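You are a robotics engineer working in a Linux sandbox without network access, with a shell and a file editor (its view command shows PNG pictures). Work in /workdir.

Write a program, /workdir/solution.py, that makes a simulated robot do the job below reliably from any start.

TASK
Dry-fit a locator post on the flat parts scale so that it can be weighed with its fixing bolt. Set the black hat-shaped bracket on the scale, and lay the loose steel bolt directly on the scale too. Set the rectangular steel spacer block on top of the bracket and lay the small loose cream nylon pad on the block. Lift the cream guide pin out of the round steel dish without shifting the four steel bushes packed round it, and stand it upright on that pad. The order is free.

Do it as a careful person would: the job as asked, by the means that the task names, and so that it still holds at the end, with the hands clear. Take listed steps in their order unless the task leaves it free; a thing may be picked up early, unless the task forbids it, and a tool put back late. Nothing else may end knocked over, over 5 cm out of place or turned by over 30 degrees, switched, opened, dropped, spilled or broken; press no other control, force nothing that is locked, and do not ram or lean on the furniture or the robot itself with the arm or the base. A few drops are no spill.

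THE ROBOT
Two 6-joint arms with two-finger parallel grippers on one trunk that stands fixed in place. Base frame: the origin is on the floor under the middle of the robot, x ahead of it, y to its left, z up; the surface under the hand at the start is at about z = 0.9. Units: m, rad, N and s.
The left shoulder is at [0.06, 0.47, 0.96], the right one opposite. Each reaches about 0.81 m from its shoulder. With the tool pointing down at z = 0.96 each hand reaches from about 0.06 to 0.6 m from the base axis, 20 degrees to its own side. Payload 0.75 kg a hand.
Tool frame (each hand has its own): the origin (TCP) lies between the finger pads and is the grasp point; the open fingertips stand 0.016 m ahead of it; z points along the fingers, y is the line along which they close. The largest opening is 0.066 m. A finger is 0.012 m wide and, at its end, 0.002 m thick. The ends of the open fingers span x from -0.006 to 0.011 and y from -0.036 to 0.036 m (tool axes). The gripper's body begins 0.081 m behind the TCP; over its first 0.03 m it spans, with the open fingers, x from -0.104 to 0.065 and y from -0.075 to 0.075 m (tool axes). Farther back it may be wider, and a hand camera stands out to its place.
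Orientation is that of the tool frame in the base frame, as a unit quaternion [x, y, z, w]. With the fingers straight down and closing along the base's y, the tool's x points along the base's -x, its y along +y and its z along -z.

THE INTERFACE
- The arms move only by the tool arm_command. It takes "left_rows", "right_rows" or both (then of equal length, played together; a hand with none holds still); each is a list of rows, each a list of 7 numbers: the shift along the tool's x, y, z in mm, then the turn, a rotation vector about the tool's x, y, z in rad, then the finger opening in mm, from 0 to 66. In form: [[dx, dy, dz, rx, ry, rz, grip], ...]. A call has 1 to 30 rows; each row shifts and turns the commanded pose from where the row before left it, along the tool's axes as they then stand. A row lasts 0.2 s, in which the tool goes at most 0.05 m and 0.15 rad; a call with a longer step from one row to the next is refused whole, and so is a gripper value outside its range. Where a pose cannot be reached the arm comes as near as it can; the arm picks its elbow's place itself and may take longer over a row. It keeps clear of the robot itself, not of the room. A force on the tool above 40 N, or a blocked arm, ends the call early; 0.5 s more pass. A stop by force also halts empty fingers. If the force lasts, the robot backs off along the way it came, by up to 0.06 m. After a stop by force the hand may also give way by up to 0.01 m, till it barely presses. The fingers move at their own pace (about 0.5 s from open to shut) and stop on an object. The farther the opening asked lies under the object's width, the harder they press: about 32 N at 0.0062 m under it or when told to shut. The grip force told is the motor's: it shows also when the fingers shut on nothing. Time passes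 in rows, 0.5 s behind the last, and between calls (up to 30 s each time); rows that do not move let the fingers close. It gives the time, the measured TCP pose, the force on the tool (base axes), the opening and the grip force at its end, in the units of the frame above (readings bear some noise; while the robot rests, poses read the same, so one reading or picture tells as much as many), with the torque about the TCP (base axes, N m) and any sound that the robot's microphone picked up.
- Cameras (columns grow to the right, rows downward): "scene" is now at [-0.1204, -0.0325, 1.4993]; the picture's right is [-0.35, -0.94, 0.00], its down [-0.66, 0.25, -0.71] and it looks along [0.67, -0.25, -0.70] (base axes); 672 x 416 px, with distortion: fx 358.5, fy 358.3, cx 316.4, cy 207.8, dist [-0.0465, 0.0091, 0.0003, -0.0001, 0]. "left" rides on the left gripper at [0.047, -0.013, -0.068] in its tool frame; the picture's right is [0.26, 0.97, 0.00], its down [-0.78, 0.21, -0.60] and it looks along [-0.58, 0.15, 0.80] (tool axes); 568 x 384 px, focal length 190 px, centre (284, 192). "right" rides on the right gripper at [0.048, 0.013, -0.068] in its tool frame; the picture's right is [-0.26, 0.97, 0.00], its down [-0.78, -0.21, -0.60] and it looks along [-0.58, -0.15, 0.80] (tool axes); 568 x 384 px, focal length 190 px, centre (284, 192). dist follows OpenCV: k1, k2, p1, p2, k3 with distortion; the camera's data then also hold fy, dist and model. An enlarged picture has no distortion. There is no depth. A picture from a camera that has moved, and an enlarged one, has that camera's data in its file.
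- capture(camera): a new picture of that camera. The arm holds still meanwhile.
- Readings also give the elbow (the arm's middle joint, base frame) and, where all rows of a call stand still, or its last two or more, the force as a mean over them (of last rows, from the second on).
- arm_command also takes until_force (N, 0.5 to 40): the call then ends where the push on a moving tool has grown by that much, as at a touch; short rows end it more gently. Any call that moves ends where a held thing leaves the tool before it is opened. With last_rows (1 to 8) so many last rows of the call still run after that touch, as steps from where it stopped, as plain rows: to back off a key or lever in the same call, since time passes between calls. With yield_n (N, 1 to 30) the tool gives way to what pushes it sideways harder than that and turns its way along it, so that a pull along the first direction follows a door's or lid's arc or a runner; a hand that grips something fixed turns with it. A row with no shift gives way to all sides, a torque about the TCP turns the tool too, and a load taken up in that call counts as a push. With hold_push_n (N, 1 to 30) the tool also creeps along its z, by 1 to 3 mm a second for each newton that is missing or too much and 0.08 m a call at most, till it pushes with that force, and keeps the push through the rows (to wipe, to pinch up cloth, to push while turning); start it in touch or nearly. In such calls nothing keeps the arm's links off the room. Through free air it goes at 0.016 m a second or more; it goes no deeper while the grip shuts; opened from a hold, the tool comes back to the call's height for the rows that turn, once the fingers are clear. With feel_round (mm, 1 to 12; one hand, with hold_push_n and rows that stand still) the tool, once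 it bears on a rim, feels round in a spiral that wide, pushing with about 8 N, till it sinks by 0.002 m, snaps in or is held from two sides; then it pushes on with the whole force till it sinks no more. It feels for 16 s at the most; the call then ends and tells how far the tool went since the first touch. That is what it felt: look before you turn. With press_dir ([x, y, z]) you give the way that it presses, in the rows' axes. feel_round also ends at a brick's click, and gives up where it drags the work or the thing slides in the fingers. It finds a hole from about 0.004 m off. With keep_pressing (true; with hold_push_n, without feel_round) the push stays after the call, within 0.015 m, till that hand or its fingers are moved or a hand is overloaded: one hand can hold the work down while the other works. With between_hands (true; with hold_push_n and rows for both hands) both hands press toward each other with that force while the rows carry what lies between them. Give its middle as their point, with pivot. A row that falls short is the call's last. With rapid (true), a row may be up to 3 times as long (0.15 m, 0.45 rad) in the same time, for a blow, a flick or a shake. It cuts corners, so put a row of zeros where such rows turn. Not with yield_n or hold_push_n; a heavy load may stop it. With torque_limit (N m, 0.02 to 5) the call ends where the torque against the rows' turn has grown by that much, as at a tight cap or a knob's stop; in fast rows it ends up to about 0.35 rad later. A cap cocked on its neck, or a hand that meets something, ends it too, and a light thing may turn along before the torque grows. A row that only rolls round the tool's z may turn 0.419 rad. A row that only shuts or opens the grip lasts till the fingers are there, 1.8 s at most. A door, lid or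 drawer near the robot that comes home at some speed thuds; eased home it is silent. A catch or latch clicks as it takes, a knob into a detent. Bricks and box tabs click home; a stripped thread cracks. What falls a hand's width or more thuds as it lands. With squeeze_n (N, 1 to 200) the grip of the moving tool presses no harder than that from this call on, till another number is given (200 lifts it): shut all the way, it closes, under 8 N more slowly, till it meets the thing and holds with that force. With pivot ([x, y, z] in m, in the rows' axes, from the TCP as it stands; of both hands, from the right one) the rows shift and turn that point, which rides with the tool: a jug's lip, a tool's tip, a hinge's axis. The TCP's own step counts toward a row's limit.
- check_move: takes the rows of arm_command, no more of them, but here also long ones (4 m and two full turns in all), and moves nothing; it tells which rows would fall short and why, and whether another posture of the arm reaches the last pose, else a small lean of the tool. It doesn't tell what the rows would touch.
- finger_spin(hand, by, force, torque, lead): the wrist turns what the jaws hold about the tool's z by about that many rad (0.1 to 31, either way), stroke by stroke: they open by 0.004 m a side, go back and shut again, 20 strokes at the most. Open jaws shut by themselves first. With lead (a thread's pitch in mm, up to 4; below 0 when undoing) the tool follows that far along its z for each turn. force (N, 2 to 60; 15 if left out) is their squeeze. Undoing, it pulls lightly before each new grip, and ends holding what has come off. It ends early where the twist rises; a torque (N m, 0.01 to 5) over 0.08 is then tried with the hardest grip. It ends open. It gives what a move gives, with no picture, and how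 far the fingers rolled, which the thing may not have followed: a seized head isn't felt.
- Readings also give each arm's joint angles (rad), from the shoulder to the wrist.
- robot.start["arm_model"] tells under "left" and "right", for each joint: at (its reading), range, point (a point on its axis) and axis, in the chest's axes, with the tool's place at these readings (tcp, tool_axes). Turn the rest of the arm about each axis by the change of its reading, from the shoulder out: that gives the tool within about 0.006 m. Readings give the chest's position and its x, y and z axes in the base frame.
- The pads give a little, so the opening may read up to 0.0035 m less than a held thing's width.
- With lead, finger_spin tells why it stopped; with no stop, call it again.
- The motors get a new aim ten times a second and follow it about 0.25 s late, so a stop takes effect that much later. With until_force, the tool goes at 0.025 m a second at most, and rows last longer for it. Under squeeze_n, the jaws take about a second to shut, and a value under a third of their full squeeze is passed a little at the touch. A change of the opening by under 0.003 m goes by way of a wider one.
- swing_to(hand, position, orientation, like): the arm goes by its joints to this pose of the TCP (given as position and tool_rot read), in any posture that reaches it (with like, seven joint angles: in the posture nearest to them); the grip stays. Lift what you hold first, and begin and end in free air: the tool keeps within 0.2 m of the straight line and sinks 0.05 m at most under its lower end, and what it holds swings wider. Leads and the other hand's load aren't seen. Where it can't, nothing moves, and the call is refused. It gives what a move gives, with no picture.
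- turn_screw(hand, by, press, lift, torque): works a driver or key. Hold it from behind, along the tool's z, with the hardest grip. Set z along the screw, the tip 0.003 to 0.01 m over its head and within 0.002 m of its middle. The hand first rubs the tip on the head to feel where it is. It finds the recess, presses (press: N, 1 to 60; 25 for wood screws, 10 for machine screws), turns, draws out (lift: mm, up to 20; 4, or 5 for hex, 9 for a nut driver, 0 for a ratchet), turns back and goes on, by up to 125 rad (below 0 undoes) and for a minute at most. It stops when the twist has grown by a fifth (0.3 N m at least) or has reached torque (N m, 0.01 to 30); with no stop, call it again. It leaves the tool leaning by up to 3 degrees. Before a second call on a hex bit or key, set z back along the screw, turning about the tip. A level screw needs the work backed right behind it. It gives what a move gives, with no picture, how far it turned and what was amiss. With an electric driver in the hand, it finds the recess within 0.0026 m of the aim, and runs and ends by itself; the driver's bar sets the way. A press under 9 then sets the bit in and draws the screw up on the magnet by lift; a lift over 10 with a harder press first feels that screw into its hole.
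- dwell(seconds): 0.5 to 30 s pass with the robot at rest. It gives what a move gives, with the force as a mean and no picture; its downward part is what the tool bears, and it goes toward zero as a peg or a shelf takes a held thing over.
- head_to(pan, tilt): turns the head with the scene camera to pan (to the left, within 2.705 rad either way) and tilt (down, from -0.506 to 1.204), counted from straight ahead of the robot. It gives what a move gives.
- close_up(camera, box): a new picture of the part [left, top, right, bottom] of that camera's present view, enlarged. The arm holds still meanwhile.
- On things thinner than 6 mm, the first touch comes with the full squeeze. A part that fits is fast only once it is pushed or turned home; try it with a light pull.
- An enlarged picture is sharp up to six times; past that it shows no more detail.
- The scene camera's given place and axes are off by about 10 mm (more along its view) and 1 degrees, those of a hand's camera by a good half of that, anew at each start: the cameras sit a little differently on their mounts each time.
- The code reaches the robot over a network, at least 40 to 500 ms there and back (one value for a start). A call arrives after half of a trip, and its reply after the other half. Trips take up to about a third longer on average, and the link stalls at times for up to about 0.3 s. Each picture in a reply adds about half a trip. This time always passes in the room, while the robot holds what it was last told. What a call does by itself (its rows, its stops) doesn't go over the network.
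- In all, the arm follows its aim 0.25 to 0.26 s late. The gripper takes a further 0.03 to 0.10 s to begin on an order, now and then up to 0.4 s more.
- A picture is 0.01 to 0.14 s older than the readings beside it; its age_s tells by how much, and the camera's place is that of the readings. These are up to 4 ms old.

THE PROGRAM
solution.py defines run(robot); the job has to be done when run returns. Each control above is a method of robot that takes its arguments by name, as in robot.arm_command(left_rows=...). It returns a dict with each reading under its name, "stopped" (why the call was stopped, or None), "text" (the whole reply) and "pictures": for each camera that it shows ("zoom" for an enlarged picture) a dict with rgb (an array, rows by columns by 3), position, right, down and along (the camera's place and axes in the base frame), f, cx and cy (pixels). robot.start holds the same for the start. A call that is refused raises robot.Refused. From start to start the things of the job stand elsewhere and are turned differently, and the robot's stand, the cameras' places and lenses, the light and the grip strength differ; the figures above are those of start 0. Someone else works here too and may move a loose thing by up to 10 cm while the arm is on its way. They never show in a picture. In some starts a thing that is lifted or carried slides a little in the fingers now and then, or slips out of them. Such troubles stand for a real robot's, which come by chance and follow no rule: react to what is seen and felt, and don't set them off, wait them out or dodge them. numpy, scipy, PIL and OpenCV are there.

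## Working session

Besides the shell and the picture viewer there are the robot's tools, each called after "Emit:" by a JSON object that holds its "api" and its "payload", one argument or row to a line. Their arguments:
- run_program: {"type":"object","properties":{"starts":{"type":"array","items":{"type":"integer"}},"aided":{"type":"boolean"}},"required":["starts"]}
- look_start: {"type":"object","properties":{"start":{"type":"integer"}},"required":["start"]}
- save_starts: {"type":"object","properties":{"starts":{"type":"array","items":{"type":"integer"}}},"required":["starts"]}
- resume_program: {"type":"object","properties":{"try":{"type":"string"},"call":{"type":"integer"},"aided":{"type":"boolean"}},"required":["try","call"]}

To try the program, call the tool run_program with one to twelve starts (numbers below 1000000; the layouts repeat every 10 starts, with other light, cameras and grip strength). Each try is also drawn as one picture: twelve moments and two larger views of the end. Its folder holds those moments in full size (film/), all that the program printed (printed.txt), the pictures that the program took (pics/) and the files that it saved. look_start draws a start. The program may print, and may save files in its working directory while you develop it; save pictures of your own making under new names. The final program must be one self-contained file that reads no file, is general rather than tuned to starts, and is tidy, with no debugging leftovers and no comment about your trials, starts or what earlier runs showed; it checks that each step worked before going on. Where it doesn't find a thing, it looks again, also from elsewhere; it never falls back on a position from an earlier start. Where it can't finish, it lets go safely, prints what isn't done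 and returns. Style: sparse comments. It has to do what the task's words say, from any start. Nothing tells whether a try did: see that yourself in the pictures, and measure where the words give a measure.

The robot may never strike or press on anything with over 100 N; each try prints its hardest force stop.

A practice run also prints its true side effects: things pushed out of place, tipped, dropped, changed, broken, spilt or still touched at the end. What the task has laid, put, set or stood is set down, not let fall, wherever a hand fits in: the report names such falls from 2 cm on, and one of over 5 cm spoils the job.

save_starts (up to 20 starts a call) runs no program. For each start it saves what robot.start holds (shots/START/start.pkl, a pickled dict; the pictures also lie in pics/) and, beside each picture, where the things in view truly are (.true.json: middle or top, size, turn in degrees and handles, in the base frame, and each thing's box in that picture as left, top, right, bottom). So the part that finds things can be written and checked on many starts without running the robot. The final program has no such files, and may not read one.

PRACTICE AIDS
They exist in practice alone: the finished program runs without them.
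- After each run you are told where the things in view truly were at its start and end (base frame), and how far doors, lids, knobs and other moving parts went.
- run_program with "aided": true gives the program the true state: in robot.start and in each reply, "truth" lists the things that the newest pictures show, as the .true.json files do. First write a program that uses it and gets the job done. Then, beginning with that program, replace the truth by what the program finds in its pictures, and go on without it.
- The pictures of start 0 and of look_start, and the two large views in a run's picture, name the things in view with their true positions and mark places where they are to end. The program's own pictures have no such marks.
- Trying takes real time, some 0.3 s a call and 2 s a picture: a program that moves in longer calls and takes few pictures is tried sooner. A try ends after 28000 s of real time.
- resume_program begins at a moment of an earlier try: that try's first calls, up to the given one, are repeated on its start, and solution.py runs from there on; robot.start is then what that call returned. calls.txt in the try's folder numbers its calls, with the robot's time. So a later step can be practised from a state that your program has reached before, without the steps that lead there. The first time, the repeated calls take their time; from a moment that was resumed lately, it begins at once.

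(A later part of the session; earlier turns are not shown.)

```bash
cd /workdir && cat src/g_*.py
```

```text
# ---------------------------------------------------------------- planning

SUPPORT = dict(bracket="scale", bolt="scale", block="bracket", pad="block", pin="pad")
PITCHES = np.radians([-40, -25, -12, 0, 12, 22, 32, 40, 46, 51, 58, 65])
SKEWS = (0, -0.1, 0.1, -0.22, 0.22, -0.35, 0.35, -0.47, 0.47)
Grasp = collections.namedtuple("Grasp", "hold width opening cost")


def hover(T, share=1.0):
    """T drawn back along the fingers and raised."""
    away = np.array(T)
    away[..., :3, 3] += share * (0.046 * UP - 0.035 * T[..., :3, 2])
    return away


def crowding(gap):
    return np.inf if gap < 0.0005 else 2.5 * (max(0.018 - gap, 0) / 0.015) ** 2 + 8000 * max(0.003 - gap, 0)


def fingers_cloud(opening):
    return np.vstack([cloud + (0, side * opening / 2, 0) for cloud, side in zip(FINGER_CLOUDS, SIDES)])


def grips(name, T):
    """Ways to pinch a thing that lies at T: (closing line, point, its depth in the fingers, width, cost)."""
    R, size = T[:3, :3], 2 * SHAPES[name].half
    if name in ("pin", "bolt"):
        axis, width, depth = (R[:, 2], 0.036, 0.006) if name == "pin" else (R[:, 0], 0.0096, 0.012)
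        if abs(axis[2]) > 0.8:
            return [(R @ level(ring(1, 24), 0)[i], T[:3, 3] + 0.014 * UP, depth, width, 0) for i in range(12)]
        middle = apply(T, (0, 0, 0.004) if name == "pin" else (-0.006, 0, -0.0015))
        return [(unit(np.cross(axis, UP)), middle + off * axis, depth, width, 200 * abs(off))
                for off in ((0, -0.025, 0.025) if name == "pin" else (0, 0.015))]
    if name == "bracket" and R[2, 2] > 0.8:
        return [(R[:, 1], apply(T, (0, 0, 0.0075)), 0.008, size[1], 0),
                (R[:, 0], apply(T, (0, 0, 0.0055)), 0.0095, 0.0485, 3)]
    above = (size / 2 / abs(R[2]).clip(0.01)).min()
    return [(R[:, i], T[:3, 3] + max(above - 0.009, 0) * UP, 0.01, size[i], 2 * (size[i] > 0.055))
            for i in range(3) if abs(R[2, i]) < 0.5 and size[i] < 0.061]


class Planner:
    """Chooses how to grip a thing, where to put it and which way to go."""

    def __init__(self, world):
        self.world = world
        self.random = np.random.default_rng(0)

    def gap(self, arm, T, opening, target=None, floor=None):
        """The least room round the arm at T. The fingers may touch the target and come near the floor."""
        world = self.world
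        fingers = apply(T, fingers_cloud(opening))
        if floor is None and world.held(arm):
            name = world.held(arm)
            fingers = np.r_[fingers, apply(T @ world.state.get(name), SHAPES[name].cloud())]
        body = np.r_[apply(T, PALM_CLOUD), apply(arm.forearm(arm.joints(T)), FOREARM_CLOUD)]
        both = np.r_[body, fingers]
        gaps = [(both if floor is None else body)[:, 2].min() - BENCH]
        for name in world.loose():
            near = name == target or floor is not None and world.top(name) < floor + 0.003
            gaps.append(SHAPES[name].distance(apply(inv(world.place(name)), body if near else both)).min())
        return min(gaps)

    def room(self, arm, T, opening, name, floor):
        return crowding(min(self.gap(arm, hover(T, share), opening, name, floor) for share in (0, 0.3, 0.6, 1)))

    def grasps(self, arm, name, doubt):
        """The best ways for the arm to grip the thing; doubt stirs the costs, so that a retry goes another way."""
        world, found = self.world, []
        T, floor = world.place(name), world.bottom(name)
        tips = fingers_cloud(0.0)
        # At the end of its reach the hand may have to take a slab askew, or near its edge.
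        skews = SKEWS if name in SLABS else (0,)
        for (line, point, depth, width, cost), skew in itertools.product(grips(name, T), skews):
            chord = width / np.cos(skew) + 0.016 * abs(np.tan(skew))
            if chord > 0.0625:
                continue
            leeway = SHAPES[name].half[:2].sum() - width / 2 * (1 + abs(np.tan(skew))) - 0.009
            backs = (0, leeway / 2, leeway) if name == "pad" and abs(T[2, 2]) > 0.9 else (0,)
            for side, back, pitch in itertools.product(SIDES, backs, PITCHES):
                y = rot(z=skew) @ line * side
                z = unit(y[2] * y - UP)
                R = np.c_[np.cross(y, z), y, z]
                ahead = rot(z=-skew) @ R[:, 0] * -np.sign(pitch)
                R = R @ rot(y=-pitch)
                grasp = pose(point - back * ahead - depth * R[:, 2], R)
                lowest = apply(grasp, tips)[:, 2].min()
                grasp[2, 3] += max(floor + (0.0025 if width > 0.02 else 0.0015) - lowest, 0)
                total = cost + 0.6 * (pitch - 0.3) ** 2 + 8 * abs(skew) + 110 * back + 400 * max(chord - 0.06, 0)
                found.append((grasp, width, min(chord + 2 * SPARE, WIDEST), total))
        if not found:
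            return []
        poses = np.array([grasp[0] for grasp in found])
        costs = np.array([grasp[3] for grasp in found]) + np.maximum(arm.strain(poses), arm.strain(hover(poses)))
        costs += doubt * self.random.random(len(costs))
        chosen = []
        for i in np.argsort(costs)[:np.isfinite(costs).sum()][:600]:
            grasp, width, opening, _ = found[i]
            cost = costs[i] + self.room(arm, grasp, opening, name, floor)
            if np.isfinite(cost):
                chosen.append(Grasp(inv(T) @ grasp, width, opening, cost))
            if sum(other.cost < costs[i] + 2 for other in chosen) >= 50:
                break
        return sorted(chosen, key=lambda grasp: grasp.cost)[:50]

    def seat(self, support):
        """A level frame on top of the support, or on the bench if there is none."""
        if support is None:
            return pose(BENCH * UP)
        T = self.world.place(support)
        middle = apply(T, (*PAN_MIDDLE, 0)) if support == "scale" else T[:3, 3]
        if support == "pad":
            middle = (middle + 2 * self.world.place("block")[:3, 3]) / 3
        return pose((*middle[:2], self.world.top(support)), rot(z=heading(T[:, 0])))

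    def in_place(self, name):
        support = SUPPORT[name]
        T = inv(self.seat(support)) @ self.world.place(name)
        if abs(T[2, 3] - SHAPES[name].half[2]) > 0.004 or abs(T[2, 2]) < 0.97 and name != "bolt":
            return False
        if support == "scale":
            return (abs(apply(T, SHAPES[name].cloud())[:, :2]) < PAN_HALF + 0.003).all()
        return norm(T[:2, 3]) < 0.01

    def spots(self, name, support):
        """Where the thing may end, in the frame of its seat, and what speaks against each place."""
        world, shape, seat = self.world, SHAPES[name], self.seat(support)
        flips = (rot(), rot(x=np.pi)) if name in SLABS else (rot(),)
        middles = lattice((-0.05, 0.05), (-0.06, 0.06), (0, 0), 0.01) if support == "scale" else np.zeros((1, 3))
        footprint = lattice(*np.c_[-shape.half, shape.half][:2], (0, 0), 0.012)
        neighbours = [other for other in world.loose() if other != name and world.bottom(other) > seat[2, 3] - 0.005]
        for middle, turn, flip in itertools.product(middles, range(24), flips):
            spot = pose(middle + shape.half * UP, rot(z=turn * np.pi / 12) @ flip)
            cost = 0.0 if turn % 6 == 0 or name == "pin" else 0.3 if support == "scale" else 2.0
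            if support == "scale":
                points = apply(spot, footprint)
                margins = np.r_[PAN_HALF - points[:, :2].max(0), PAN_HALF + points[:, :2].min(0)]
                if margins.min() < 0.006:
                    continue
                cost += (max(0.016 - margins.min(), 0) / 0.01) ** 2
                for other in neighbours:
                    cost += crowding(SHAPES[other].distance(apply(inv(world.place(other)) @ seat, points)).min() / 2)
                if name == "bracket":
                    # Leave room for the bolt, and stay within reach of the arm that will bring the pin.
                    far = norm(apply(seat, middle)[:2] - world.arms[1].shoulder[:2])
                    cost += (max(0.062 - margins.max(), 0) / 0.008) ** 2 + (max(far - 0.65, 0) / 0.04) ** 2
                    cost += 8 * norm(middle)
            yield spot, cost

    def spare_spots(self, name):
        """Free places on the bench where the thing can wait: upright, or else with its top towards the robot."""
        world, shape = self.world, SHAPES[name]
        others = [other for other in world.loose() if other != name]
        for middle in lattice((0.35, 0.55), (-0.44, 0.36), (BENCH, BENCH), 0.04):
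            low = [middle + 0.01 * UP]
            gap = min(SHAPES[other].distance(apply(inv(world.place(other)), low))[0] for other in others)
            cost = crowding((gap - norm(shape.half[:2])) / 2) + 10 * norm(middle - world.place(name)[:3, 3])
            for (unusual, (R, _)), turn in itertools.product(enumerate(RESTS[name][:2]), range(12)):
                R = rot(z=turn * np.pi / 6) @ R
                yield pose((*middle[:2], shape.depth(R)), R), cost + 5 * unusual + 3 * R[0, 2]

    def placing(self, arm, name, support, grasps):
        """The cheapest grasp and spot together: (cost, grasp, spot), or None."""
        spots = self.spots(name, support) if support else self.spare_spots(name)
        spots = sorted((spot for spot in spots if np.isfinite(spot[1])), key=lambda spot: spot[1])[:2000]
        if not grasps or not spots:
            return None
        seat, (spots, costs) = self.seat(support), map(np.array, zip(*spots))
        tools = (seat @ spots)[:, None] @ np.array([grasp.hold for grasp in grasps])
        costs = costs[:, None] + [grasp.cost for grasp in grasps]
        costs += np.maximum(arm.strain(tools), arm.strain(hover(tools, 0.7)))
        costs[tools[..., 2, 2] > -0.3] = np.inf
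        best = (np.inf, None, None)
        for index in np.argsort(costs, None)[:400]:
            i, j = np.unravel_index(index, costs.shape)
            if costs[i, j] >= best[0]:
                break
            cost = costs[i, j] + self.room(arm, tools[i, j], grasps[j].opening, name, seat[2, 3])
            if cost < best[0]:
                best = (cost, grasps[j], spots[i])
        return best if np.isfinite(best[0]) else None

    def transfer(self, name, support, doubt):
        """The best arm and grasp, and where they bring the thing: onto the support, or else aside for a new grip."""
        grasps = {arm: self.grasps(arm, name, doubt) for arm in self.world.arms}
        for target in dict.fromkeys((support, None)):
            plans = [(self.placing(arm, name, target, grasps[arm]), arm) for arm in grasps]
            plans = [(plan[0], arm, plan[1], target) for plan, arm in plans if plan]
            if plans:
                return min(plans, key=lambda plan: plan[0])[1:]
        return None

    def raised(self, arm, T, z):
        T = shifted(T, max(z - T[2, 3], 0) * UP)
        wrist = arm.wrist(T)
        over = norm(wrist[:2]) - np.sqrt(max((LONGEST - 0.002) ** 2 - wrist[2] ** 2, 0.01))
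        return shifted(T, -max(over, 0) * unit(wrist * (1, 1, 0)))

    def climb(self, arm, T, z):
        """Joint angles that lead straight up from T, as nearly as their ranges allow."""
        path = np.array([T] + straight(T, self.raised(arm, T, z)))
        return np.unwrap(arm.joints(path), axis=0).clip(*JOINT_RANGE)

    def route(self, arm, goal):
        """Tool poses that lead up, across and down to the goal, as low as is safe, and the room at each."""
        start, best = self.world.tool(arm), (np.inf,)
        ends = [(T[:3, 3], self.gap(arm, T, arm.opening) - 0.002) for T in (start, goal)]
        for rise in (0, 0.015, 0.03, 0.05, 0.08, 0.12, 0.16, 0.2):
            z = max(start[2, 3], goal[2, 3]) + rise
            up, down = self.climb(arm, start, z), self.climb(arm, goal, z)[::-1]
            count = int(abs(down[0] - up[-1]) @ (20, 16, 12, 4, 8, 3)) + 2
            path = [arm.pose(q) for q in (*up[1:-1], *np.linspace(up[-1], down[0], count), *down[1:])]
            gaps = np.array([self.gap(arm, T, arm.opening) for T in path])
            wanted = [min(0.016, *(gap + 0.3 * norm(T[:2, 3] - at[:2]) for at, gap in ends)) for T in path]
            lack = (wanted - gaps).max()
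            if lack < best[0] - 0.001:
                best = (lack, path, gaps)
            if lack <= 0:
                break
        if best[0] > 0.013:
            raise Trouble(f"the {arm.side} hand finds no clear way")
        return best[1:]


def straight(start, end, step=0.012):
    move = np.r_[end[:3, 3] - start[:3, 3], rotvec(end[:3, :3] @ start[:3, :3].T)]
    count = int(max(norm(move[:3]) / step, norm(move[3:]) / 0.1)) + 1
    return [nudged(start, move * (i + 1) / count) for i in range(count)]
```

```bash
cd /workdir && cat src/h_*.py
```

```text
# ---------------------------------------------------------------- the job

# Paces in metres a row.
FAST, CARRY, NEAR, SLOW = 0.035, 0.02, 0.008, 0.004
PARKED = dict(right=(0.21, -0.5, 1.2), left=(0.25, 0.44, 1.2))
HEAD_POSES = ((-0.22, 0.76), (-0.55, 0.85), (0.2, 0.85))
# Hand poses that overlook a point: turn, pitch, distance short of it and height.
OVERLOOKS = ((0, 0.35, 0.17, 1.1), (-0.5, 0.1, 0.14, 1.09), (0.4, 0.5, 0.12, 1.1), (0, 0.1, 0.2, 1.13),
             (0, 0.6, 0.1, 1.13))
ROUNDS, TRIES = 16, 8


class Job:
    def __init__(self, robot):
        self.world = World(robot)
        self.search = Search(self.world)
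        self.planner = Planner(self.world)
        self.parked, self.placed = set(), {"scale"}
        self.tries = collections.Counter()

    # ------------------------------------------------ moving and looking

    def follow(self, arm, path, paces, free=True):
        self.parked.discard(arm)
        arm.drive([self.world.goal(arm, T) for T in path], paces * np.ones(len(path)), free)
        if self.world.held(arm) and not arm.gripping():
            raise Trouble(f"the {self.world.held(arm)} has slipped out of the fingers")

    def travel(self, arm, goal):
        path, gaps = self.planner.route(arm, goal)
        paces = (0.6 * minimum_filter1d(gaps, 3)).clip(0.006, CARRY if self.world.held(arm) else FAST)
        self.follow(arm, path, paces)

    def glide(self, arm, goal, pace=SLOW, free=True):
        self.follow(arm, straight(self.world.tool(arm), goal), pace, free)

    def lift(self, arm):
        T = self.world.tool(arm)
        self.glide(arm, self.planner.raised(arm, T, T[2, 3] + 0.04))

    def park(self, arm):
        if arm not in self.parked:
            goal = pose(PARKED[arm.side], tool_axes(0, 0.2))
            if arm.aim is None:
                arm.swing(goal)
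            else:
                self.travel(arm, goal)
            self.parked.add(arm)

    def make_way(self, arm):
        for other in self.world.arms:
            if other is not arm:
                self.park(other)

    def look(self, arm, *needed):
        """Take a picture from the hand; the needed things must be where they were thought to be."""
        world = self.world
        before = [world.state.get(name) for name in needed]
        agreement = world.track(world.hand_view(arm), needed)
        for name in needed:
            if agreement[name] < SEEN:
                if name in world.loose() and name not in self.placed:
                    self.search.doubt(name)
                raise Trouble(f"the {name} is not where it was")
        for name, T in zip(needed, before):
            change = untwist(inv(T) @ world.state.get(name))
            if norm(change[:3]) > 0.006 or norm(change[3:]) > 0.1:
                raise Shifted(f"the {name} has shifted")

    def overlook(self, arm, point, turn, pitch, short, height):
        yaw = heading(point - arm.shoulder)
        T = pose(point - rot(z=yaw)[:, 0] * short, tool_axes(yaw + turn * np.sign(yaw), pitch))
        for rise in np.arange(0, 0.12, 0.02):
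            goal = self.planner.raised(arm, T, height + rise)
            if self.planner.gap(arm, goal, arm.opening) > 0.025:
                break
        self.travel(arm, goal)
        return self.world.hand_view(arm)

    def calibrate(self, arm):
        """Before an arm's first work, learn where its camera and its hand truly are."""
        world = self.world
        for overlook in OVERLOOKS:
            if arm.sightings < 2:
                view = self.overlook(arm, world.place("scale")[:3, 3], *overlook)
                if arm.eye is not arm.told_eye or world.fit_eye(view):
                    arm.sightings += world.observe(view)["scale"] > 0.6
        if arm.sightings < 2:
            raise Trouble(f"the {arm.side} hand's camera does not make out the scale")

    def inspect(self, point, turn):
        """A view of the point from the nearer hand."""
        arm = min(self.world.arms, key=lambda arm: norm(arm.shoulder - point))
        self.make_way(arm)
        self.calibrate(arm)
        return self.overlook(arm, point, turn, 0.1, np.clip(norm(arm.shoulder - point) - 0.26, 0, 0.16), 1.1)

    def survey(self):
        """Check where the things are, and seek those that are missing."""
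        world, search = self.world, self.search
        world.turn_head(*HEAD_POSES[0])
        for name in (*PARTS[::-1], "dish", "scale"):
            if name in world and not any(SUPPORT[other] == name and self.done(other) for other in PARTS):
                search.verify(name)
        for head_pose in HEAD_POSES:
            if search.missing():
                world.turn_head(*head_pose)
                search.complete()

    def rummage(self):
        """Seek with the hands' cameras the parts that the head does not see, first where they were lost."""
        world, search = self.world, self.search
        places = [place[:2] for name in search.missing() for place in world.lost_at[name][-1:]]
        for (x, y), turn in itertools.product([*places, *TILES], (0.3, -0.4)):
            if "scale" not in world or not set(search.missing()) & set(PARTS):
                return
            point = np.array([x, y, BENCH])
            try:
                view = self.inspect(point, turn)
                world.observe(view)
                for name in search.missing():
                    search.find(name, [view], [point])
            except Trouble as trouble:
                print(trouble)
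                self.clear()

    # ------------------------------------------------ picking and putting

    def approach(self, arm, goal, name, tolerance, pace=SLOW):
        """Go to goal(), look at the thing, and correct till the tool is within the tolerance across the fingers."""
        world = self.world
        self.glide(arm, goal(), pace)
        self.look(arm, name)
        for corrections in range(5):
            if corrections and world.tool(arm)[2, 3] - goal()[2, 3] > 0.007:
                raise Trouble(f"something holds the {arm.side} hand up")
            error = untwist(inv(goal()) @ world.tool(arm))
            if abs(error[1]) < tolerance and norm(error[:3]) < 0.0025 and norm(error[3:]) < 0.025:
                return
            self.glide(arm, goal())
        if norm(goal()[:3, 3] - world.tool(arm)[:3, 3]) > 0.005:
            raise Trouble(f"the {arm.side} hand does not settle at its goal")

    def pick(self, name, support):
        """Grip and lift the thing; gives the support that this grip can bring it to."""
        world = self.world
        self.placed.discard(name)
        doubt = 2 * max(self.tries[name] - 2, 0)
        plan = self.planner.transfer(name, support, doubt)
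        if plan is None:
            # The head alone is unsure how high a leaning thing lies.
            world.track(self.inspect(world.place(name)[:3, 3], 0.3), [name])
            plan = self.planner.transfer(name, support, doubt)
        if plan is None:
            self.search.doubt(name)
            raise Trouble(f"no grip brings the {name} to its place")
        arm, grasp, support = plan
        self.make_way(arm)
        self.calibrate(arm)

        def goal(share):
            return lambda: hover(world.place(name) @ grasp.hold, share)

        self.travel(arm, goal(1)())
        arm.fingers(grasp.opening)
        self.look(arm, name)
        self.approach(arm, goal(0.3), name, min((grasp.opening - grasp.width) / 8, 0.002), NEAR)
        self.approach(arm, goal(0), name, 0.0007 if name == "pin" else 0.002)
        if name == "pin":
            arm.fingers(0.0, 4)
        arm.fingers(0.0)
        if not grasp.width - 0.005 < arm.opening < grasp.opening - 0.003:
            raise Trouble(f"the fingers missed the {name}")
        world.take(arm, name)
        self.lift(arm)
        self.look(arm, name)
        return support

    def put(self, name, support):
        """Set the held thing on the support, or on a free part of the bench if there is none."""
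        world, planner, arm = self.world, self.planner, self.world.holders[name]
        opening = min(arm.opening + 2 * SPARE, WIDEST)
        plan = planner.placing(arm, name, support, [Grasp(inv(world.state.get(name)), arm.opening, opening, 0)])
        if plan is None:
            raise Trouble(f"the {name} cannot be brought to its place as it is held")

        def rest():
            return planner.seat(support) @ plan[2]

        def goal(height):
            return lambda: shifted(rest() @ inv(world.state.get(name)), height * UP)

        def height():
            return world.bottom(name) - planner.seat(support)[2, 3]

        # A tall thing may slide a long way down on its journey, so it arrives high and is looked at first.
        if world.farthest_slide(name) > 0.022:
            self.travel(arm, planner.raised(arm, goal(0)(), goal(world.farthest_slide(name))()[2, 3]))
            self.look(arm, name)
        self.travel(arm, goal(0.022)())
        self.look(arm, name, *([support] if support else []))
        self.approach(arm, goal(0.007), name, 0.002)
        for push in (0.001, 0.002, 0.003):
            if height() > 0.8 * push:
                self.glide(arm, shifted(world.tool(arm), -(height() + push) * UP), free=False)
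        self.look(arm, name)
        if height() > 0.006:
            raise Trouble(f"the {name} does not come down")
        world.set_down(name, rest(), lying_flat(0.001, 0.02))
        if support:
            self.placed.add(name)
        arm.fingers(opening)
        self.glide(arm, hover(world.tool(arm), 0.7), NEAR)
        self.look(arm, name)

    # ------------------------------------------------ the order of work

    def done(self, name):
        if name not in self.world.loose():
            return False
        return name == "scale" or name in self.placed and self.done(SUPPORT[name]) and self.planner.in_place(name)

    def pending(self):
        return [name for name in PARTS if name in self.world and not self.done(name) and self.done(SUPPORT[name])
                and self.tries[name] < TRIES]

    def burden(self, name):
        """The topmost part that lies on the thing, or the thing itself."""
        world = self.world
        for other in set(PARTS) & set(world.loose()) - {name}:
            on_top = world.bottom(other) > max(world.top(name) - 0.005, world.bottom(name) + 0.005)
            if on_top and norm(world.place(other)[:2, 3] - world.place(name)[:2, 3]) < 0.025:
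                return self.burden(other)
        return name

    def bring(self, name):
        world = self.world
        self.tries[name] += 1
        first = self.burden(name)
        support = SUPPORT[name] if first == name else None
        for arm in world.arms:
            if world.held(arm) != first:
                self.free(arm)
        try:
            if world.holders[first] is None:
                support = self.pick(first, support)
            self.put(first, support)
        except Shifted as shift:
            print(shift)

    def free(self, arm):
        """Leave the arm empty and ready to move, whatever it was stopped in."""
        world, name = self.world, self.world.held(arm)
        if name is None and arm.grip == 0:
            arm.fingers(arm.opening + 2 * SPARE)
        if arm.aim is None:
            arm.back_off()
        if name:
            arm.fingers(0.0)
            try:
                if arm.gripping():
                    self.lift(arm)
                    self.put(name, None)
            except Trouble as trouble:
                print(trouble)
                if arm.gripping():
                    arm.let_go()
                elif arm.aim is None:
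                    arm.back_off()
            if world.held(arm):
                world.forget(name)

    def clear(self):
        for arm in self.world.arms:
            if arm not in self.parked:
                self.free(arm)
        self.make_way(None)

    def work(self):
        with contextlib.suppress(Trouble):
            self.make_way(None)
        for _ in range(ROUNDS):
            try:
                self.clear()
                self.survey()
                if not self.pending():
                    self.rummage()
                if not self.pending():
                    break
                while self.pending():
                    self.bring(self.pending()[0])
            except (Trouble, self.world.robot.Refused) as trouble:
                print(trouble)
        with contextlib.suppress(Trouble):
            self.clear()


def run(robot):
    job = Job(robot)
    job.work()
    for name in PARTS:
        if not job.done(name):
            print(f"not done: the {name} is not on the {SUPPORT[name]}")
```

```bash
cd /workdir && cat src/d_*.py src/e_*.py
```

```text
# ---------------------------------------------------------------- arms

UPPER_ARM, LOWER_ARM, HAND = 0.3059, 0.3, 0.2
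LONGEST = 0.6
JOINT_STOPS = np.array([(-3.04, -1.8, 0.22, -3.04, 0.05, -3.04), (3.04, 1.21, 3.09, 3.04, 2.185, 3.04)])
JOINT_RANGE = JOINT_STOPS + np.outer((1, -1), (0.05, 0.1, 0.12, 0.4, 0.11, 0.22))


class Arm:
    """One arm as its motors tell it: kinematics, and moves that allow for the joints' friction."""

    def __init__(self, robot, side):
        self.robot, self.side = robot, side
        self.shoulder = np.array(robot.start["chest position"]) + (0.06, 0.47 if side == "left" else -0.47, 0)
        self.note(robot.start)
        self.told_eye = inv(self.pose(self.q)) @ View(robot.start["pictures"][side]).told
        self.eye = self.told_eye
        self.sightings = 0
        self.aim = None
        self.grip = WIDEST
        self.load = 0.0
        self.bias = np.zeros((2, 6))

    def forearm(self, q):
        upper = 1.375 - q[1]
        lower = upper - q[2] + 0.196
        reach = UPPER_ARM * np.cos(upper) + LOWER_ARM * np.cos(lower)
        rise = UPPER_ARM * np.sin(upper) + LOWER_ARM * np.sin(lower)
        return pose(self.shoulder + (reach * np.cos(q[0]), reach * np.sin(q[0]), rise), rot(z=q[0]) @ rot(y=-lower))

    def pose(self, q):
        T = self.forearm(q)
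        R = T[:3, :3] @ rot(x=q[3]) @ rot(y=q[4]) @ rot(x=q[5]) @ rot(y=np.pi / 2)
        return pose(T[:3, 3] + HAND * R[:, 2], R)

    def wrist(self, T):
        return T[..., :3, 3] - HAND * T[..., :3, 2] - self.shoulder

    def joints(self, T):
        x, y, z = np.moveaxis(self.wrist(T), -1, 0)
        span, turn, rise = np.sqrt(x * x + y * y + z * z), np.arctan2(y, x), np.arctan2(z, np.hypot(x, y))
        upper, lower = (rise + sign * np.arccos(((a * a + span * span - b * b) / (2 * a * span)).clip(-1, 1))
                        for sign, a, b in ((1, UPPER_ARM, LOWER_ARM), (-1, LOWER_ARM, UPPER_ARM)))
        ahead = np.stack([np.cos(turn) * np.cos(lower), np.sin(turn) * np.cos(lower), np.sin(lower)], -1)
        left = np.stack([-np.sin(turn), np.cos(turn), 0 * turn], -1)
        M = np.stack([ahead, left, np.cross(ahead, left)], -2) @ T[..., :3, :3]
        return np.stack([turn, 1.375 - upper, upper - lower + 0.196, np.arctan2(M[..., 1, 2], -M[..., 2, 2]),
                         np.arccos(M[..., 0, 2].clip(-1, 1)), np.arctan2(M[..., 0, 1], -M[..., 0, 0])], -1)

    def strain(self, T):
        """A cost that grows towards the limits of reach and is infinite past them."""
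        q, span = self.joints(T), norm(self.wrist(T))
        excess = ((span - 0.56) / 0.03, (0.27 - span) / 0.06, (0.7 - q[..., 4]) / 0.35, (q[..., 4] - 1.8) / 0.3,
                  (abs(q[..., 3]) - 0.8) / 0.8, (abs(q[..., 5]) - 1.4) / 1.2)
        inside = (span < LONGEST) & (span > 0.17) & ((q > JOINT_RANGE[0]) & (q < JOINT_RANGE[1])).all(-1)
        return np.where(inside, (np.clip(excess, 0, None) ** 2).sum(0), np.inf)

    def note(self, reply):
        R = Rotation.from_quat(reply[self.side + "_tool_rot"]).as_matrix()
        self.q = self.joints(pose(reply[self.side + "_position"], R))
        self.opening = reply[self.side + "_opening"]
        self.posture = list(reply[self.side + "_joint angles"])

    def call(self, control, **arguments):
        try:
            reply = getattr(self.robot, control)(**arguments)
        except self.robot.Refused as refusal:
            raise Trouble(f"the {self.side} arm refused: {refusal}")
        self.note(reply)
        if reply["stopped"] or "out of reach" in reply["text"]:
            self.aim = None
            raise Trouble(f"the {self.side} arm stopped: {reply['stopped'] or 'out of reach'}")

    def play(self, steps, **options):
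        rows = [[*map(float, np.r_[1000 * T[:3, 3], rotvec(T[:3, :3]), 1000 * self.grip])] for T in steps]
        for i in range(0, len(rows), 30):
            self.call("arm_command", **{self.side + "_rows": rows[i:i + 30]}, **options)

    def swing(self, T):
        """The one move to an absolute pose; after it the commanded pose is known."""
        self.call("swing_to", hand=self.side, position=T[:3, 3].tolist(), like=self.posture,
                  orientation=Rotation.from_matrix(T[:3, :3]).as_quat().tolist())
        self.aim = self.joints(T)

    def upright_steps(self, rise, count):
        return [pose(rise * self.pose(self.q)[2, :3])] * count

    def back_off(self):
        """Rise from wherever the command was left, and learn it again."""
        with contextlib.suppress(Trouble):
            self.play(self.upright_steps(0.008, 5))
        self.swing(self.pose(self.q.clip(*JOINT_RANGE)))
        self.bias[:] = 0

    def let_go(self):
        """Lower what the fingers hold till it touches, and open them."""
        self.aim = None
        with contextlib.suppress(Trouble):
            self.play(self.upright_steps(-0.005, 60), until_force=25)
        self.fingers(self.opening + 2 * SPARE)
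        self.back_off()

    def gripping(self):
        return self.grip == 0 and self.opening > 0.004

    def fingers(self, opening, squeeze=200):
        self.grip = min(opening, WIDEST)
        self.play([np.eye(4)] * 2, squeeze_n=squeeze)

    def lag(self, q, way):
        """How far the command must lead the joints to turn them the given way, or to rest them (0)."""
        out = norm(self.forearm(q)[:2, 3] - self.shoulder[:2]) - 0.3
        sag = np.array([0, -0.0165 - 0.077 * out - 0.004 * self.load, 0.001, 0, -0.004, 0])
        friction = np.array([0.0027, 0.0185 + 0.018 * out, 0.006, 0.004, 0.004, 0.004])
        return sag + way * friction + self.bias[0] + way * self.bias[1]

    def drive(self, path, paces, free=True):
        """Go through the joint angles of path at the paces, in metres a row. Free moves teach the lag."""
        aims, at, way = [self.aim], self.q, np.zeros(6)
        for q in path:
            moves = abs(q - at) > 0.001
            way = np.where(moves, np.sign(q - at), way)
            aims += [np.where(moves, end + self.lag(end, way), aims[-1]) for end in (at, q)]
            at = np.where(moves, q, at)
        paces = np.repeat(paces, 2)
        # Taking up a joint's slack moves nothing, so it need not be slow.
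        paces[::2] = paces[::2].clip(0.012)
        moves = np.array([untwist(step) for step in self.steps(aims)])
        rows = np.maximum(norm(moves[:, :3]) / paces, norm(moves[:, 3:]) / (5 * paces).clip(0, 0.085))
        marks = np.r_[0, np.cumsum(rows + 1e-9)]
        t = np.linspace(0, 1, int(1.1 * marks[-1]) + 3)
        t = marks[-1] * (t - 0.4 * np.sin(2 * np.pi * t) / (2 * np.pi))
        aims = np.transpose([np.interp(t, marks, joint) for joint in np.transpose(aims)])
        # Joints left under strain would creep on.
        rest = np.where(way == 0, self.aim, at + self.lag(at, 0))
        self.play(self.steps([*aims, aims[-1], aims[-1], rest]))
        self.aim = rest.clip(*JOINT_STOPS)
        if norm(self.pose(self.q)[:3, 3] - self.pose(at)[:3, 3]) > 0.018:
            self.aim = None
            raise Trouble(f"the {self.side} arm did not get where it was sent")
        if free:
            miss = abs(way) * (at - self.q).clip(-0.012, 0.012)
            self.bias = (self.bias + (0.5 * miss, 0.15 * way * miss)).clip(-0.02, 0.02)

    def steps(self, aims):
        poses = [self.pose(aim.clip(*JOINT_STOPS)) for aim in aims]
        return [inv(a) @ b for a, b in zip(poses, poses[1:])]
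# ---------------------------------------------------------------- the estimate of the scene

SLABS, POSTS = ("block", "pad"), ("post", "other post")
SHAPES = dict(scale=scale_shape(), dish=dish_shape(), pin=pin_shape(), bracket=bracket_shape(), bolt=bolt_shape(),
              pad=box_shape((0.046, 0.06, 0.014), 0.0003), block=box_shape((0.04, 0.03, 0.016), 0.001),
              jug=jug_shape(), **dict.fromkeys(POSTS, post_shape()))
WEIGHTS = dict(bracket=0.9, bolt=0.4, block=1.5, pad=0.4, pin=1.2)

HEAD_ERROR = np.array([0.008, 0.008, 0.012, 0.014, 0.014, 0.014])
MOUNT_ERROR = np.array([0.0035, 0.0035, 0.008, 0.006, 0.006, 0.006])
# Six joint offsets, a twist of the tool and the height of the bench.
ARM_ERROR = np.r_[np.radians([0.8, 1.3, 1.8, 2.5, 1.8, 5.0]), [0.002] * 3, [0.008] * 3, 0.003]
SHAKE = np.array([0.0009] * 3 + [0.005] * 3)
# Shares of an outline that agree with a picture.
SEEN, SURE, CLEAR = 0.42, 0.6, 0.72


def lying_flat(shift, turn):
    return np.array([shift, shift, 0.0002, 0.002, 0.002, turn])


def anyhow(shift, turn):
    return np.repeat([shift, turn], 3)


def sliding(shift, turn):
    return np.array([shift, 0.0003, shift, turn / 6, turn, turn / 6])


class World:
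    """Where the things and the hands truly are, as far as the pictures have shown it."""

    def __init__(self, robot):
        self.robot = robot
        self.arms = [Arm(robot, side) for side in ("right", "left")]
        self.head = View(robot.start["pictures"]["scene"])
        self.head_pose = None
        self.holders = {}
        self.looked_from = {}
        self.lost_at = collections.defaultdict(list)
        self.state = Filter()
        self.state.put("head", np.zeros(6), HEAD_ERROR)
        for arm in self.arms:
            self.state.put(arm, np.zeros(13), ARM_ERROR)
            self.state.put((arm, "shake"), np.zeros(6), SHAKE)

    def __contains__(self, name):
        return name in self.holders

    def held(self, arm):
        return next((name for name, holder in self.holders.items() if holder is arm), None)

    def loose(self):
        return [name for name, holder in self.holders.items() if holder is None]

    def place(self, name, dx=None):
        T, arm = self.state.get(name, dx), self.holders[name]
        return T if arm is None else self.tool(arm, dx) @ T

    def top(self, name):
        T = self.place(name)
        return T[2, 3] + SHAPES[name].depth(T[:3, :3])

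    def bottom(self, name):
        return 2 * self.place(name)[2, 3] - self.top(name)

    def tool(self, arm, dx=None):
        error = self.state.get(arm, dx)
        T = arm.pose(arm.q + error[:6]) @ twist(error[6:12] + self.state.get((arm, "shake"), dx))
        return shifted(T, error[12] * UP)

    def goal(self, arm, T):
        """The joint readings at which the tool truly stands at T."""
        error = self.state.get(arm)
        T = shifted(T, -error[12] * UP) @ inv(twist(error[6:12] + self.state.get((arm, "shake"))))
        return arm.joints(T) - error[:6]

    def camera(self, view, dx=None):
        if view.arm:
            return self.tool(view.arm, dx) @ view.arm.eye
        return view.told @ twist(self.state.get("head", dx))

    def screens(self, view):
        back, found = inv(self.camera(view)), []
        for arm in self.arms:
            T = self.tool(arm)
            margin = 0.0015 if arm is view.arm else 0.012
            found += [(shape, back @ T @ pose((0, side * arm.opening / 2, 0)), margin)
                      for shape, side in zip(FINGER_SCREENS, SIDES)]
            if arm is not view.arm:
                found += [(PALM_SCREEN, back @ T, margin), (FOREARM_SCREEN, back @ arm.forearm(arm.q), 0.025)]
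        return found

    def turn_head(self, pan, tilt):
        if self.head_pose != (pan, tilt):
            self.robot.head_to(pan=pan, tilt=tilt)
            self.head_pose = (pan, tilt)
            self.head = View(self.robot.capture(camera="scene")["pictures"]["scene"])
            self.state.fade("head", 1.0, HEAD_ERROR / 4)

    def head_view(self, point, spread):
        """An enlarged view of the point; spread is the tangent of half its width."""
        size = np.array([self.head.width, self.head.height])
        half = size * spread * self.head.focal[0] / size[0]
        middle = self.head.pixels(apply(inv(self.camera(self.head)), point)).clip(half, size - half)
        box = np.r_[middle - half, middle + half].round().astype(int).tolist()
        return View(self.robot.close_up(camera="scene", box=box)["pictures"]["zoom"])

    def hand_view(self, arm):
        view = View(self.robot.capture(camera=arm.side)["pictures"][arm.side], arm)
        T = view.told @ inv(arm.told_eye)
        arm.q = arm.joints(T)
        step = inv(self.looked_from.get(arm, T)) @ T
        keep = np.exp(-(norm(step[:3, 3]) + 0.2 * norm(rotvec(step[:3, :3])) + 0.005) / 0.12)
        self.state.values[arm, "shake"] = keep * self.state.get((arm, "shake"))
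        self.state.fade((arm, "shake"), keep, SHAKE * np.sqrt(1 - keep * keep))
        self.looked_from[arm] = T
        return view

    def fit_eye(self, view):
        """Find how the hand's camera sits, from the outlines of the open fingers."""
        arm = view.arm
        fingers = np.array([pose((0, side * arm.opening / 2, 0)) for side in SIDES])
        fit = Fit(view, FINGER_EDGES, lambda dx: inv(arm.told_eye @ twist(dx)) @ fingers, np.diag(MOUNT_ERROR))
        if not (fit.agreement > 0.55).all():
            return False
        arm.eye = arm.told_eye @ twist(fit.shift)
        return True

    def observe(self, view, names=None, least=SEEN):
        """Fit the known things to a view and take in what agrees; gives each one's agreement, nan if unclear."""
        back, screens = inv(self.camera(view)), self.screens(view)
        agreement = collections.defaultdict(lambda: np.nan)
        near = [name for name in self.holders if name != "jug"
                and view.shows(apply(back @ self.place(name), SHAPES[name].points)).any()]
        names = [name for name in near if names is None or name in names]
        while names:
            def layout(dx):
                return inv(self.camera(view, dx)) @ np.array([self.place(name, dx) for name in names])

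            others = [(SHAPES[name], back @ self.place(name), 0.002) for name in near if name not in names]
            fit = Fit(view, [SHAPES[name] for name in names], layout, self.state.root(), screens + others)
            for name, outline, share in zip(names, fit.outlines, fit.agreement):
                agreement[name] = share if share >= least or outline.length > 4 * Fit.SHORTEST else np.nan
            if not (fit.agreement < least).any():
                self.state.accept(fit.shift, fit.covariance())
                break
            names.pop(np.nanargmin(fit.agreement))
        return agreement

    def track(self, view, names):
        """Observe. A named thing that agrees poorly may have moved, so it is also sought farther off."""
        for name in names:
            self.loosen(name, sliding(0.002, 0.05) if self.holders[name] else lying_flat(0.001, 0.015))
        before = self.state.copy()
        agreement = self.observe(view)
        for name in names:
            if not agreement[name] < CLEAR:
                continue
            kept, best = self.state, (agreement[name] + 0.15, None)
            for shift, sigma in self.upsets(name):
                self.state = before.copy()
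                self.state.values[name] = shifted(before.get(name), shift)
                self.loosen(name, sigma)
                loosened = self.state.copy()
                other = self.observe(view)
                if other[name] > best[0]:
                    best = (other[name] + 0.04, other, loosened, self.state)
            self.state = kept
            # A fit that is better but not clear may hang on other things' edges. The shiny bolt never fits well.
            if best[1] and best[1][name] > (SURE if name == "bolt" else CLEAR):
                agreement, before, self.state = best[1:]
            elif best[1]:
                agreement[name] = 0.0
        return agreement

    def upsets(self, name):
        """How the thing may have moved unseen: a shift, and the spread round it."""
        if self.holders[name] is None:
            return [(0, lying_flat(0.015, 0.25)), (0, anyhow(0.006, 0.2))]
        down = -self.tool(self.holders[name])[2, :3] * (1, 0, 1)
        falls = np.arange(0.012, self.farthest_slide(name), 0.012)
        return [(0, sliding(0.008, 0.3))] + [(fall * down, sliding(0.005, 0.08)) for fall in falls]

    def farthest_slide(self, name):
        return 0.4 * (self.top(name) - self.bottom(name))

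    def loosen(self, name, sigma):
        self.state.fade(name, 1.0, sigma)

    def suppose(self, name, view, T, sigma):
        """Enter a thing that a view seems to show at T; its place errs as the view's camera does."""
        seen = apply(inv(self.camera(view)), T[:3, 3])

        def along_ray(dx):
            camera = self.camera(view, dx)
            ray = camera[:3, :3] @ seen
            return pose(camera[:3, 3] + ray * (T[2, 3] - camera[2, 3]) / ray[2], T[:3, :3])

        self.state.derive(name, along_ray, sigma)
        self.holders[name] = None

    def forget(self, name):
        self.lost_at[name].append(self.place(name)[:3, 3])
        arm = self.holders.pop(name)
        if arm:
            arm.load = 0.0

    def take(self, arm, name):
        """The fingers have shut on the thing: they centre it, and may square a slab that lay askew."""
        R = self.tool(arm)[:3, :3].T @ self.place(name)[:3, :3]
        axis = R[:, abs(R[1]).argmax()]
        turn = np.cross(axis, (0, np.sign(axis[1]), 0)) / 2 * (name in SLABS)

        def in_hand(dx):
            T = inv(self.tool(arm, dx)) @ self.place(name, dx)
            return nudged(T, np.r_[0, -T[1, 3], 0, turn])

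        self.state.derive(name, in_hand, anyhow(0.0015 + 0.02 * norm(turn), 0.03 + norm(turn)))
        self.holders[name], arm.load = arm, WEIGHTS[name]

    def set_down(self, name, rest, sigma):
        """The thing has come to lie with the height and tilt of rest, under where it was held."""
        held = self.place(name)

        def settled(dx):
            T = self.place(name, dx)
            turn = rotvec(T[:3, :3] @ held[:3, :3].T)[2]
            return pose((*T[:2, 3], rest[2, 3]), rot(z=turn) @ rest[:3, :3])

        self.state.derive(name, settled, sigma)
        self.holders[name].load = 0.0
        self.holders[name] = None
```

```bash
cd /workdir && cat src/a_*.py
```

```text
"""Dry-fit a locator post on the parts scale, and lay its bolt beside it.

Edge models of the things are fitted to the pictures. One Kalman filter holds the things' poses and
the errors of the head camera and of both arms; the hands are steered by its estimate.
"""
import collections
import contextlib
import itertools

import cv2
import numpy as np
from scipy.ndimage import minimum_filter1d
from scipy.spatial import ConvexHull, KDTree
from scipy.spatial.transform import Rotation

BENCH = 0.9
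WORKSPACE = np.array([(0.28, -0.7), (0.82, 0.5)])
UP = np.array([0.0, 0.0, 1.0])


class Trouble(Exception):
    """A step did not work."""


class Shifted(Trouble):
    """A thing was seen to have moved, so the step must be planned anew."""


# ---------------------------------------------------------------- geometry

def norm(v):
    return np.linalg.norm(v, axis=-1)


def unit(v):
    return v / (norm(v)[..., None] + 1e-12)


def rot(x=0.0, y=0.0, z=0.0):
    return cv2.Rodrigues(np.array([x, y, z], float))[0]


def rotvec(R):
    return Rotation.from_matrix(R).as_rotvec()


def pose(p=(0, 0, 0), R=None):
    T = np.eye(4)
    T[:3, 3] = p
    if R is not None:
        T[:3, :3] = R
    return T


def inv(T):
    return pose(-T[:3, :3].T @ T[:3, 3], T[:3, :3].T)


def apply(T, points):
    return np.asarray(points, float) @ T[:3, :3].T + T[:3, 3]


def twist(v):
    return pose(v[:3], rot(*v[3:]))


def untwist(T):
    return np.r_[T[:3, 3], rotvec(T[:3, :3])]


def nudged(T, v):
    """T shifted, and turned about its own origin, in its parent's axes."""
    return pose(T[:3, 3] + v[:3], rot(*v[3:]) @ T[:3, :3])


def shifted(T, d):
    return pose(T[:3, 3] + d, T[:3, :3])


def heading(v):
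    return np.arctan2(v[1], v[0])


def tool_axes(yaw, pitch):
    """Fingers down, then leant by pitch so that they point towards yaw."""
    return rot(z=yaw) @ rot(y=np.pi - pitch)


def ring(radius, n, centre=(0, 0)):
    a = np.arange(n) * 2 * np.pi / n
    return np.c_[centre[0] + radius * np.cos(a), centre[1] + radius * np.sin(a)]


def rectangle(length, width, radius=0.0, centre=(0, 0)):
    corners = []
    for k, signs in enumerate(((1, 1), (-1, 1), (-1, -1), (1, -1))):
        middle = np.array(signs) * (length / 2 - radius, width / 2 - radius) + centre
        for a in np.linspace(k, k + 1, 6 if radius else 1) * np.pi / 2:
            corners.append(middle + radius * np.array([np.cos(a), np.sin(a)]))
    return np.array(corners)


def level(outline, z):
    return np.c_[outline, np.full(len(outline), z)]


def lattice(xs, ys, zs, step=1.0):
    """Points that fill a box; its corners alone if no step is given."""
    axes = [np.linspace(a, b, int(np.ceil(abs(b - a) / step)) + 1) for a, b in (xs, ys, zs)]
    return np.array(list(itertools.product(*axes)))


# ---------------------------------------------------------------- shapes

class Shape:
    """Points along a body's edges, the convex solids that hide what is behind it, and its bounds."""

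    def __init__(self, size=(0, 0, 0), rounding=0.0, step=0.002):
        self.half = np.array(size, float) / 2
        self.rounding = rounding
        self.step = step
        self.points, self.tangents, self.faces = np.zeros((0, 3)), np.zeros((0, 3)), np.zeros((0, 2, 3))
        self.smooth = np.zeros(0, bool)
        self.solids = []
        self.foot = self.halo = None
        self.round = False

    def edge(self, a, b, face1, face2, smooth=False):
        n = max(1, round(norm(b - a) / self.step))
        self.points = np.r_[self.points, a + np.outer((np.arange(n) + 0.5) / n, b - a)]
        self.tangents = np.r_[self.tangents, [unit(b - a)] * n]
        self.faces = np.r_[self.faces, [[face1, face2]] * n]
        self.smooth = np.r_[self.smooth, [smooth] * n]

    def solid(self, *corners):
        corners = np.vstack(corners)
        middle = corners.mean(0)
        planes = np.unique(ConvexHull(corners).equations.round(7), axis=0)
        self.solids.append((planes, middle, norm(corners - middle).max()))

    def prism(self, outline, z0, z1, axes=np.eye(3), ends=(0, 1), sides=True, solid=True):
        rims = [level(outline, z) @ axes.T for z in (z0, z1)]
        walls = unit(np.cross(np.roll(rims[0], -1, 0) - rims[0], axes[:, 2]))
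        for i in range(len(outline)):
            for end in ends:
                self.edge(rims[end][i - 1], rims[end][i], walls[i - 1], axes[:, 2] * (2 * end - 1))
            if sides:
                self.edge(rims[0][i], rims[1][i], walls[i - 1], walls[i], walls[i - 1] @ walls[i] > 0.8)
        if solid:
            self.solid(*rims)

    def turned(self, profile, n=48):
        rims = [level(ring(radius, n), z) for radius, z in profile]
        for low, high in zip(rims, rims[1:]):
            walls = unit(np.cross(np.roll(low, -1, 0) - low, high - low))
            for i in range(n):
                self.edge(low[i], high[i], walls[i - 1], walls[i], True)
                for rim, end, face in ((low, rims[0], -UP), (high, rims[-1], UP)):
                    if rim is end:
                        self.edge(rim[i - 1], rim[i], walls[i - 1], face)
        self.solid(*(rim[::3] for rim in rims))

    def marking(self, outline, z):
        corners = level(outline, z)
        for i in range(len(corners)):
            self.edge(corners[i - 1], corners[i], UP, UP)

    def seen_from(self, eye):
        a, b = np.einsum("ij,ikj->ki", unit(eye - self.points), self.faces)
        k = np.flatnonzero(np.where(self.smooth, a * b <= 0, np.maximum(a, b) > 0.05))
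        return k[~self.hides(eye, self.points[k], -0.0006)]

    def hides(self, eye, points, margin):
        hidden = np.zeros(len(points), bool)
        rays, lengths = unit(eye - points), norm(eye - points)
        for planes, middle, radius in self.solids:
            along = np.clip(((middle - points) * rays).sum(1), 0, lengths)
            k = np.flatnonzero(norm(points + along[:, None] * rays - middle) < radius + 2 * abs(margin))
            if len(k):
                rate = rays[k] @ planes[:, :3].T + 1e-12
                cut = (margin - points[k] @ planes[:, :3].T - planes[:, 3]) / rate
                enters = np.where(rate < 0, cut, 0).max(1).clip(0)
                leaves = np.minimum(np.where(rate > 0, cut, 9).min(1), lengths[k])
                hidden[k[enters < leaves]] = True
        return hidden

    def distance(self, points):
        """Signed distance from the bounds: a box with rounded upright edges, a foot, and a halo to be avoided."""
        q = abs(points) - self.half + (self.rounding, self.rounding, 0)
        side = norm(q[:, :2].clip(0)) + q[:, :2].max(1).clip(None, 0) - self.rounding
        gap = np.hypot(side.clip(0), q[:, 2].clip(0)) + np.maximum(side, q[:, 2]).clip(None, 0)
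        if self.foot:
            gap = np.minimum(gap, self.foot.distance(points + self.half * UP))
        if self.halo:
            wide = self.halo.distance(points)
            gap = np.minimum(gap, np.maximum(wide, 0.003 + 0.06 * wide))
        return gap

    def cloud(self):
        return lattice(*np.c_[-self.half, self.half], step=0.015)

    def depth(self, R):
        """How far the body reaches below its middle when it is turned by R."""
        flat = self.half - (self.rounding, self.rounding, 0)
        return abs(R[2]) @ flat + self.rounding * norm(R[2, :2])


def box_shape(size, bevel):
    shape = Shape(size)
    shape.prism(rectangle(size[0] - bevel, size[1] - bevel), 0.0007 - size[2] / 2, size[2] / 2 - 0.0007)
    return shape


def bracket_shape():
    shape = Shape((0.09, 0.044, 0.022))
    side = np.array([(0.0196, 0.0087), (0.0243, -0.011), (0.0452, -0.011),
                     (0.0452, -0.009), (0.0263, -0.009), (0.0216, 0.0107)])
    profile = np.r_[side, side[::-1] * (-1, 1)]
    axes = rot(x=np.pi / 2)
    shape.prism(profile, -0.022, 0.022, axes, solid=False)
    for piece in ((1, 2, 3, 4), (0, 1, 4, 5), (0, 5, 6, 11), (6, 7, 10, 11), (7, 8, 9, 10)):
        shape.solid(*(level(profile[list(piece)], z) @ axes.T for z in (-0.022, 0.022)))
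    for x in (-0.036, 0.036):
        shape.marking(ring(0.0064, 6, (x, 0)), -0.0047)
        shape.marking(ring(0.0027, 6, (x, 0)), -0.0047)
    return shape


def bolt_shape():
    """A hex bolt as it lies: the head towards -x, the tip sunk to the ground."""
    shape = Shape((0.057, 0.0194, 0.017))
    axes = rot(y=np.pi / 2 + 0.066) @ rot(z=np.pi / 2)
    shape.prism(ring(0.0097, 6, (0, -0.0013)), -0.028, -0.022, axes)
    shape.prism(ring(0.0048, 24, (0, -0.0013)), -0.022, 0.028, axes, ends=(1,))
    return shape


def pin_shape():
    shape = Shape((0.036, 0.036, 0.11), 0.018)
    shape.turned(PIN_PROFILE)
    shape.marking(ring(0.005, 12), 0.055)
    shape.round = True
    return shape


def post_shape():
    """One of the bench's fixed posts."""
    shape = Shape((0.039, 0.039, 0.16), 0.0195, step=0.003)
    shape.turned(np.add(PIN_PROFILE, (0, 0.025)), 36)
    shape.prism(ring(0.018, 32), -0.068, -0.03, ends=())
    shape.prism(rectangle(0.03, 0.07), -0.08, -0.068)
    shape.marking(ring(0.005, 12), 0.08)
    shape.foot = Shape((0.03, 0.07, 0.032))
    return shape


def scale_shape():
    shape = Shape((0.22, 0.17, 0.018), 0.019, step=0.003)
    shape.prism(rectangle(0.218, 0.168, 0.019), -0.005, 0.0085, ends=(1,), sides=False)
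    shape.marking(rectangle(0.024, 0.06, centre=(0.0872, 0)), 0.0085)
    shape.marking(ring(0.0096, 16, TARE), 0.0105)
    return shape


def dish_shape():
    shape = Shape((0.15, 0.15, 0.044), 0.075, step=0.003)
    shape.marking(ring(0.0747, 96), 0.0192)
    for centre in ring(0.038, 4):
        shape.prism(ring(0.016, 12, centre), -0.008, 0.022, ends=(1,), sides=False)
        shape.marking(ring(0.005, 12, centre), 0.022)
    return shape


def jug_shape():
    """The clear jug; its handle may point any way."""
    shape = Shape((0.13, 0.13, 0.145), 0.065)
    shape.halo = Shape((0.226, 0.226, 0.145), 0.113)
    return shape


def finger_shape(side):
    shape = Shape(step=0.001)
    tip = np.array([(0.0049, 0), (0.0049, 0.0017), (-0.0049, 0.0017), (-0.0049, 0)])
    root = np.array([(0.0211, 0.0053), (0.0172, 0.028), (-0.0172, 0.028), (-0.0263, 0.0059)])
    tip, root = level(tip * (1, side), 0.016), level(root * (1, side), -0.044)
    walls = unit(np.cross(np.roll(root, -1, 0) - root, root - tip))
    walls *= np.sign((walls * (root - root.mean(0))).sum(1))[:, None]
    for i, share in enumerate((0.95, 0.65, 0.95, 0.95)):
        shape.edge(tip[i], tip[i] + (root[i] - tip[i]) * share, walls[i - 1], walls[i], True)
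        shape.edge(tip[i], tip[(i + 1) % 4], walls[i], UP, True)
    return shape


def finger_points(side, sections):
    return np.array([(x, side * y, z) for z, back, front, inner, outer in sections
                     for x in (-back, (front - back) / 2, front) for y in (inner, outer)])


def finger_screen(side):
    shape = Shape()
    shape.solid(finger_points(side, WEDGE))
    shape.solid(finger_points(side, KNUCKLE))
    return shape


def boxes_screen(boxes):
    shape = Shape()
    for box in boxes:
        shape.solid(lattice(*box))
    return shape


TARE = (0.0857, 0.0548)
PAN_MIDDLE, PAN_HALF = np.array([-0.018, 0.0]), np.array([0.07, 0.073])
PIN_PROFILE = ((0.018, -0.055), (0.018, 0.037), (0.0171, 0.0445), (0.0148, 0.0505), (0.011, 0.055))
PIN_SEAT = 0.014
WIDEST, SPARE = 0.066, 0.011

# Finger sections: z, reach to -x and to +x, inner and outer y.
WEDGE = np.linspace((0.016, 0.005, 0.005, 0.0, 0.0017), (-0.044, 0.026, 0.0225, 0.005, 0.0285), 9)
KNUCKLE = np.array([(-0.030, 0.021, 0.018, 0.004, 0.023), (-0.042, 0.026, 0.027, 0.005, 0.032),
                    (-0.052, 0.030, 0.028, 0.005, 0.033), (-0.068, 0.030, 0.024, 0.006, 0.033),
                    (-0.085, 0.030, 0.020, 0.006, 0.033)])
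# The rail, the camera, the mount opposite it and the wrist, in the tool's axes.
PALM = [((-0.03, 0.03), (-0.076, 0.076), (-0.112, -0.074)), ((0.036, 0.065), (-0.025, 0.025), (-0.09, -0.072)),
        ((-0.106, -0.03), (-0.025, 0.025), (-0.158, -0.092)), ((-0.032, 0.032), (-0.04, 0.04), (-0.225, -0.112))]
FOREARM = [((-0.3, 0.02), (-0.035, 0.035), (-0.04, 0.04))]

SIDES = (-1, 1)
FINGER_EDGES = [finger_shape(side) for side in SIDES]
FINGER_SCREENS = [finger_screen(side) for side in SIDES]
FINGER_CLOUDS = [finger_points(side, np.r_[WEDGE, KNUCKLE]) for side in SIDES]
PALM_SCREEN, FOREARM_SCREEN = boxes_screen(PALM), boxes_screen(FOREARM)
PALM_CLOUD = np.vstack([lattice(*box, step=0.03) for box in PALM])
FOREARM_CLOUD = lattice(*FOREARM[0], step=0.04)
```

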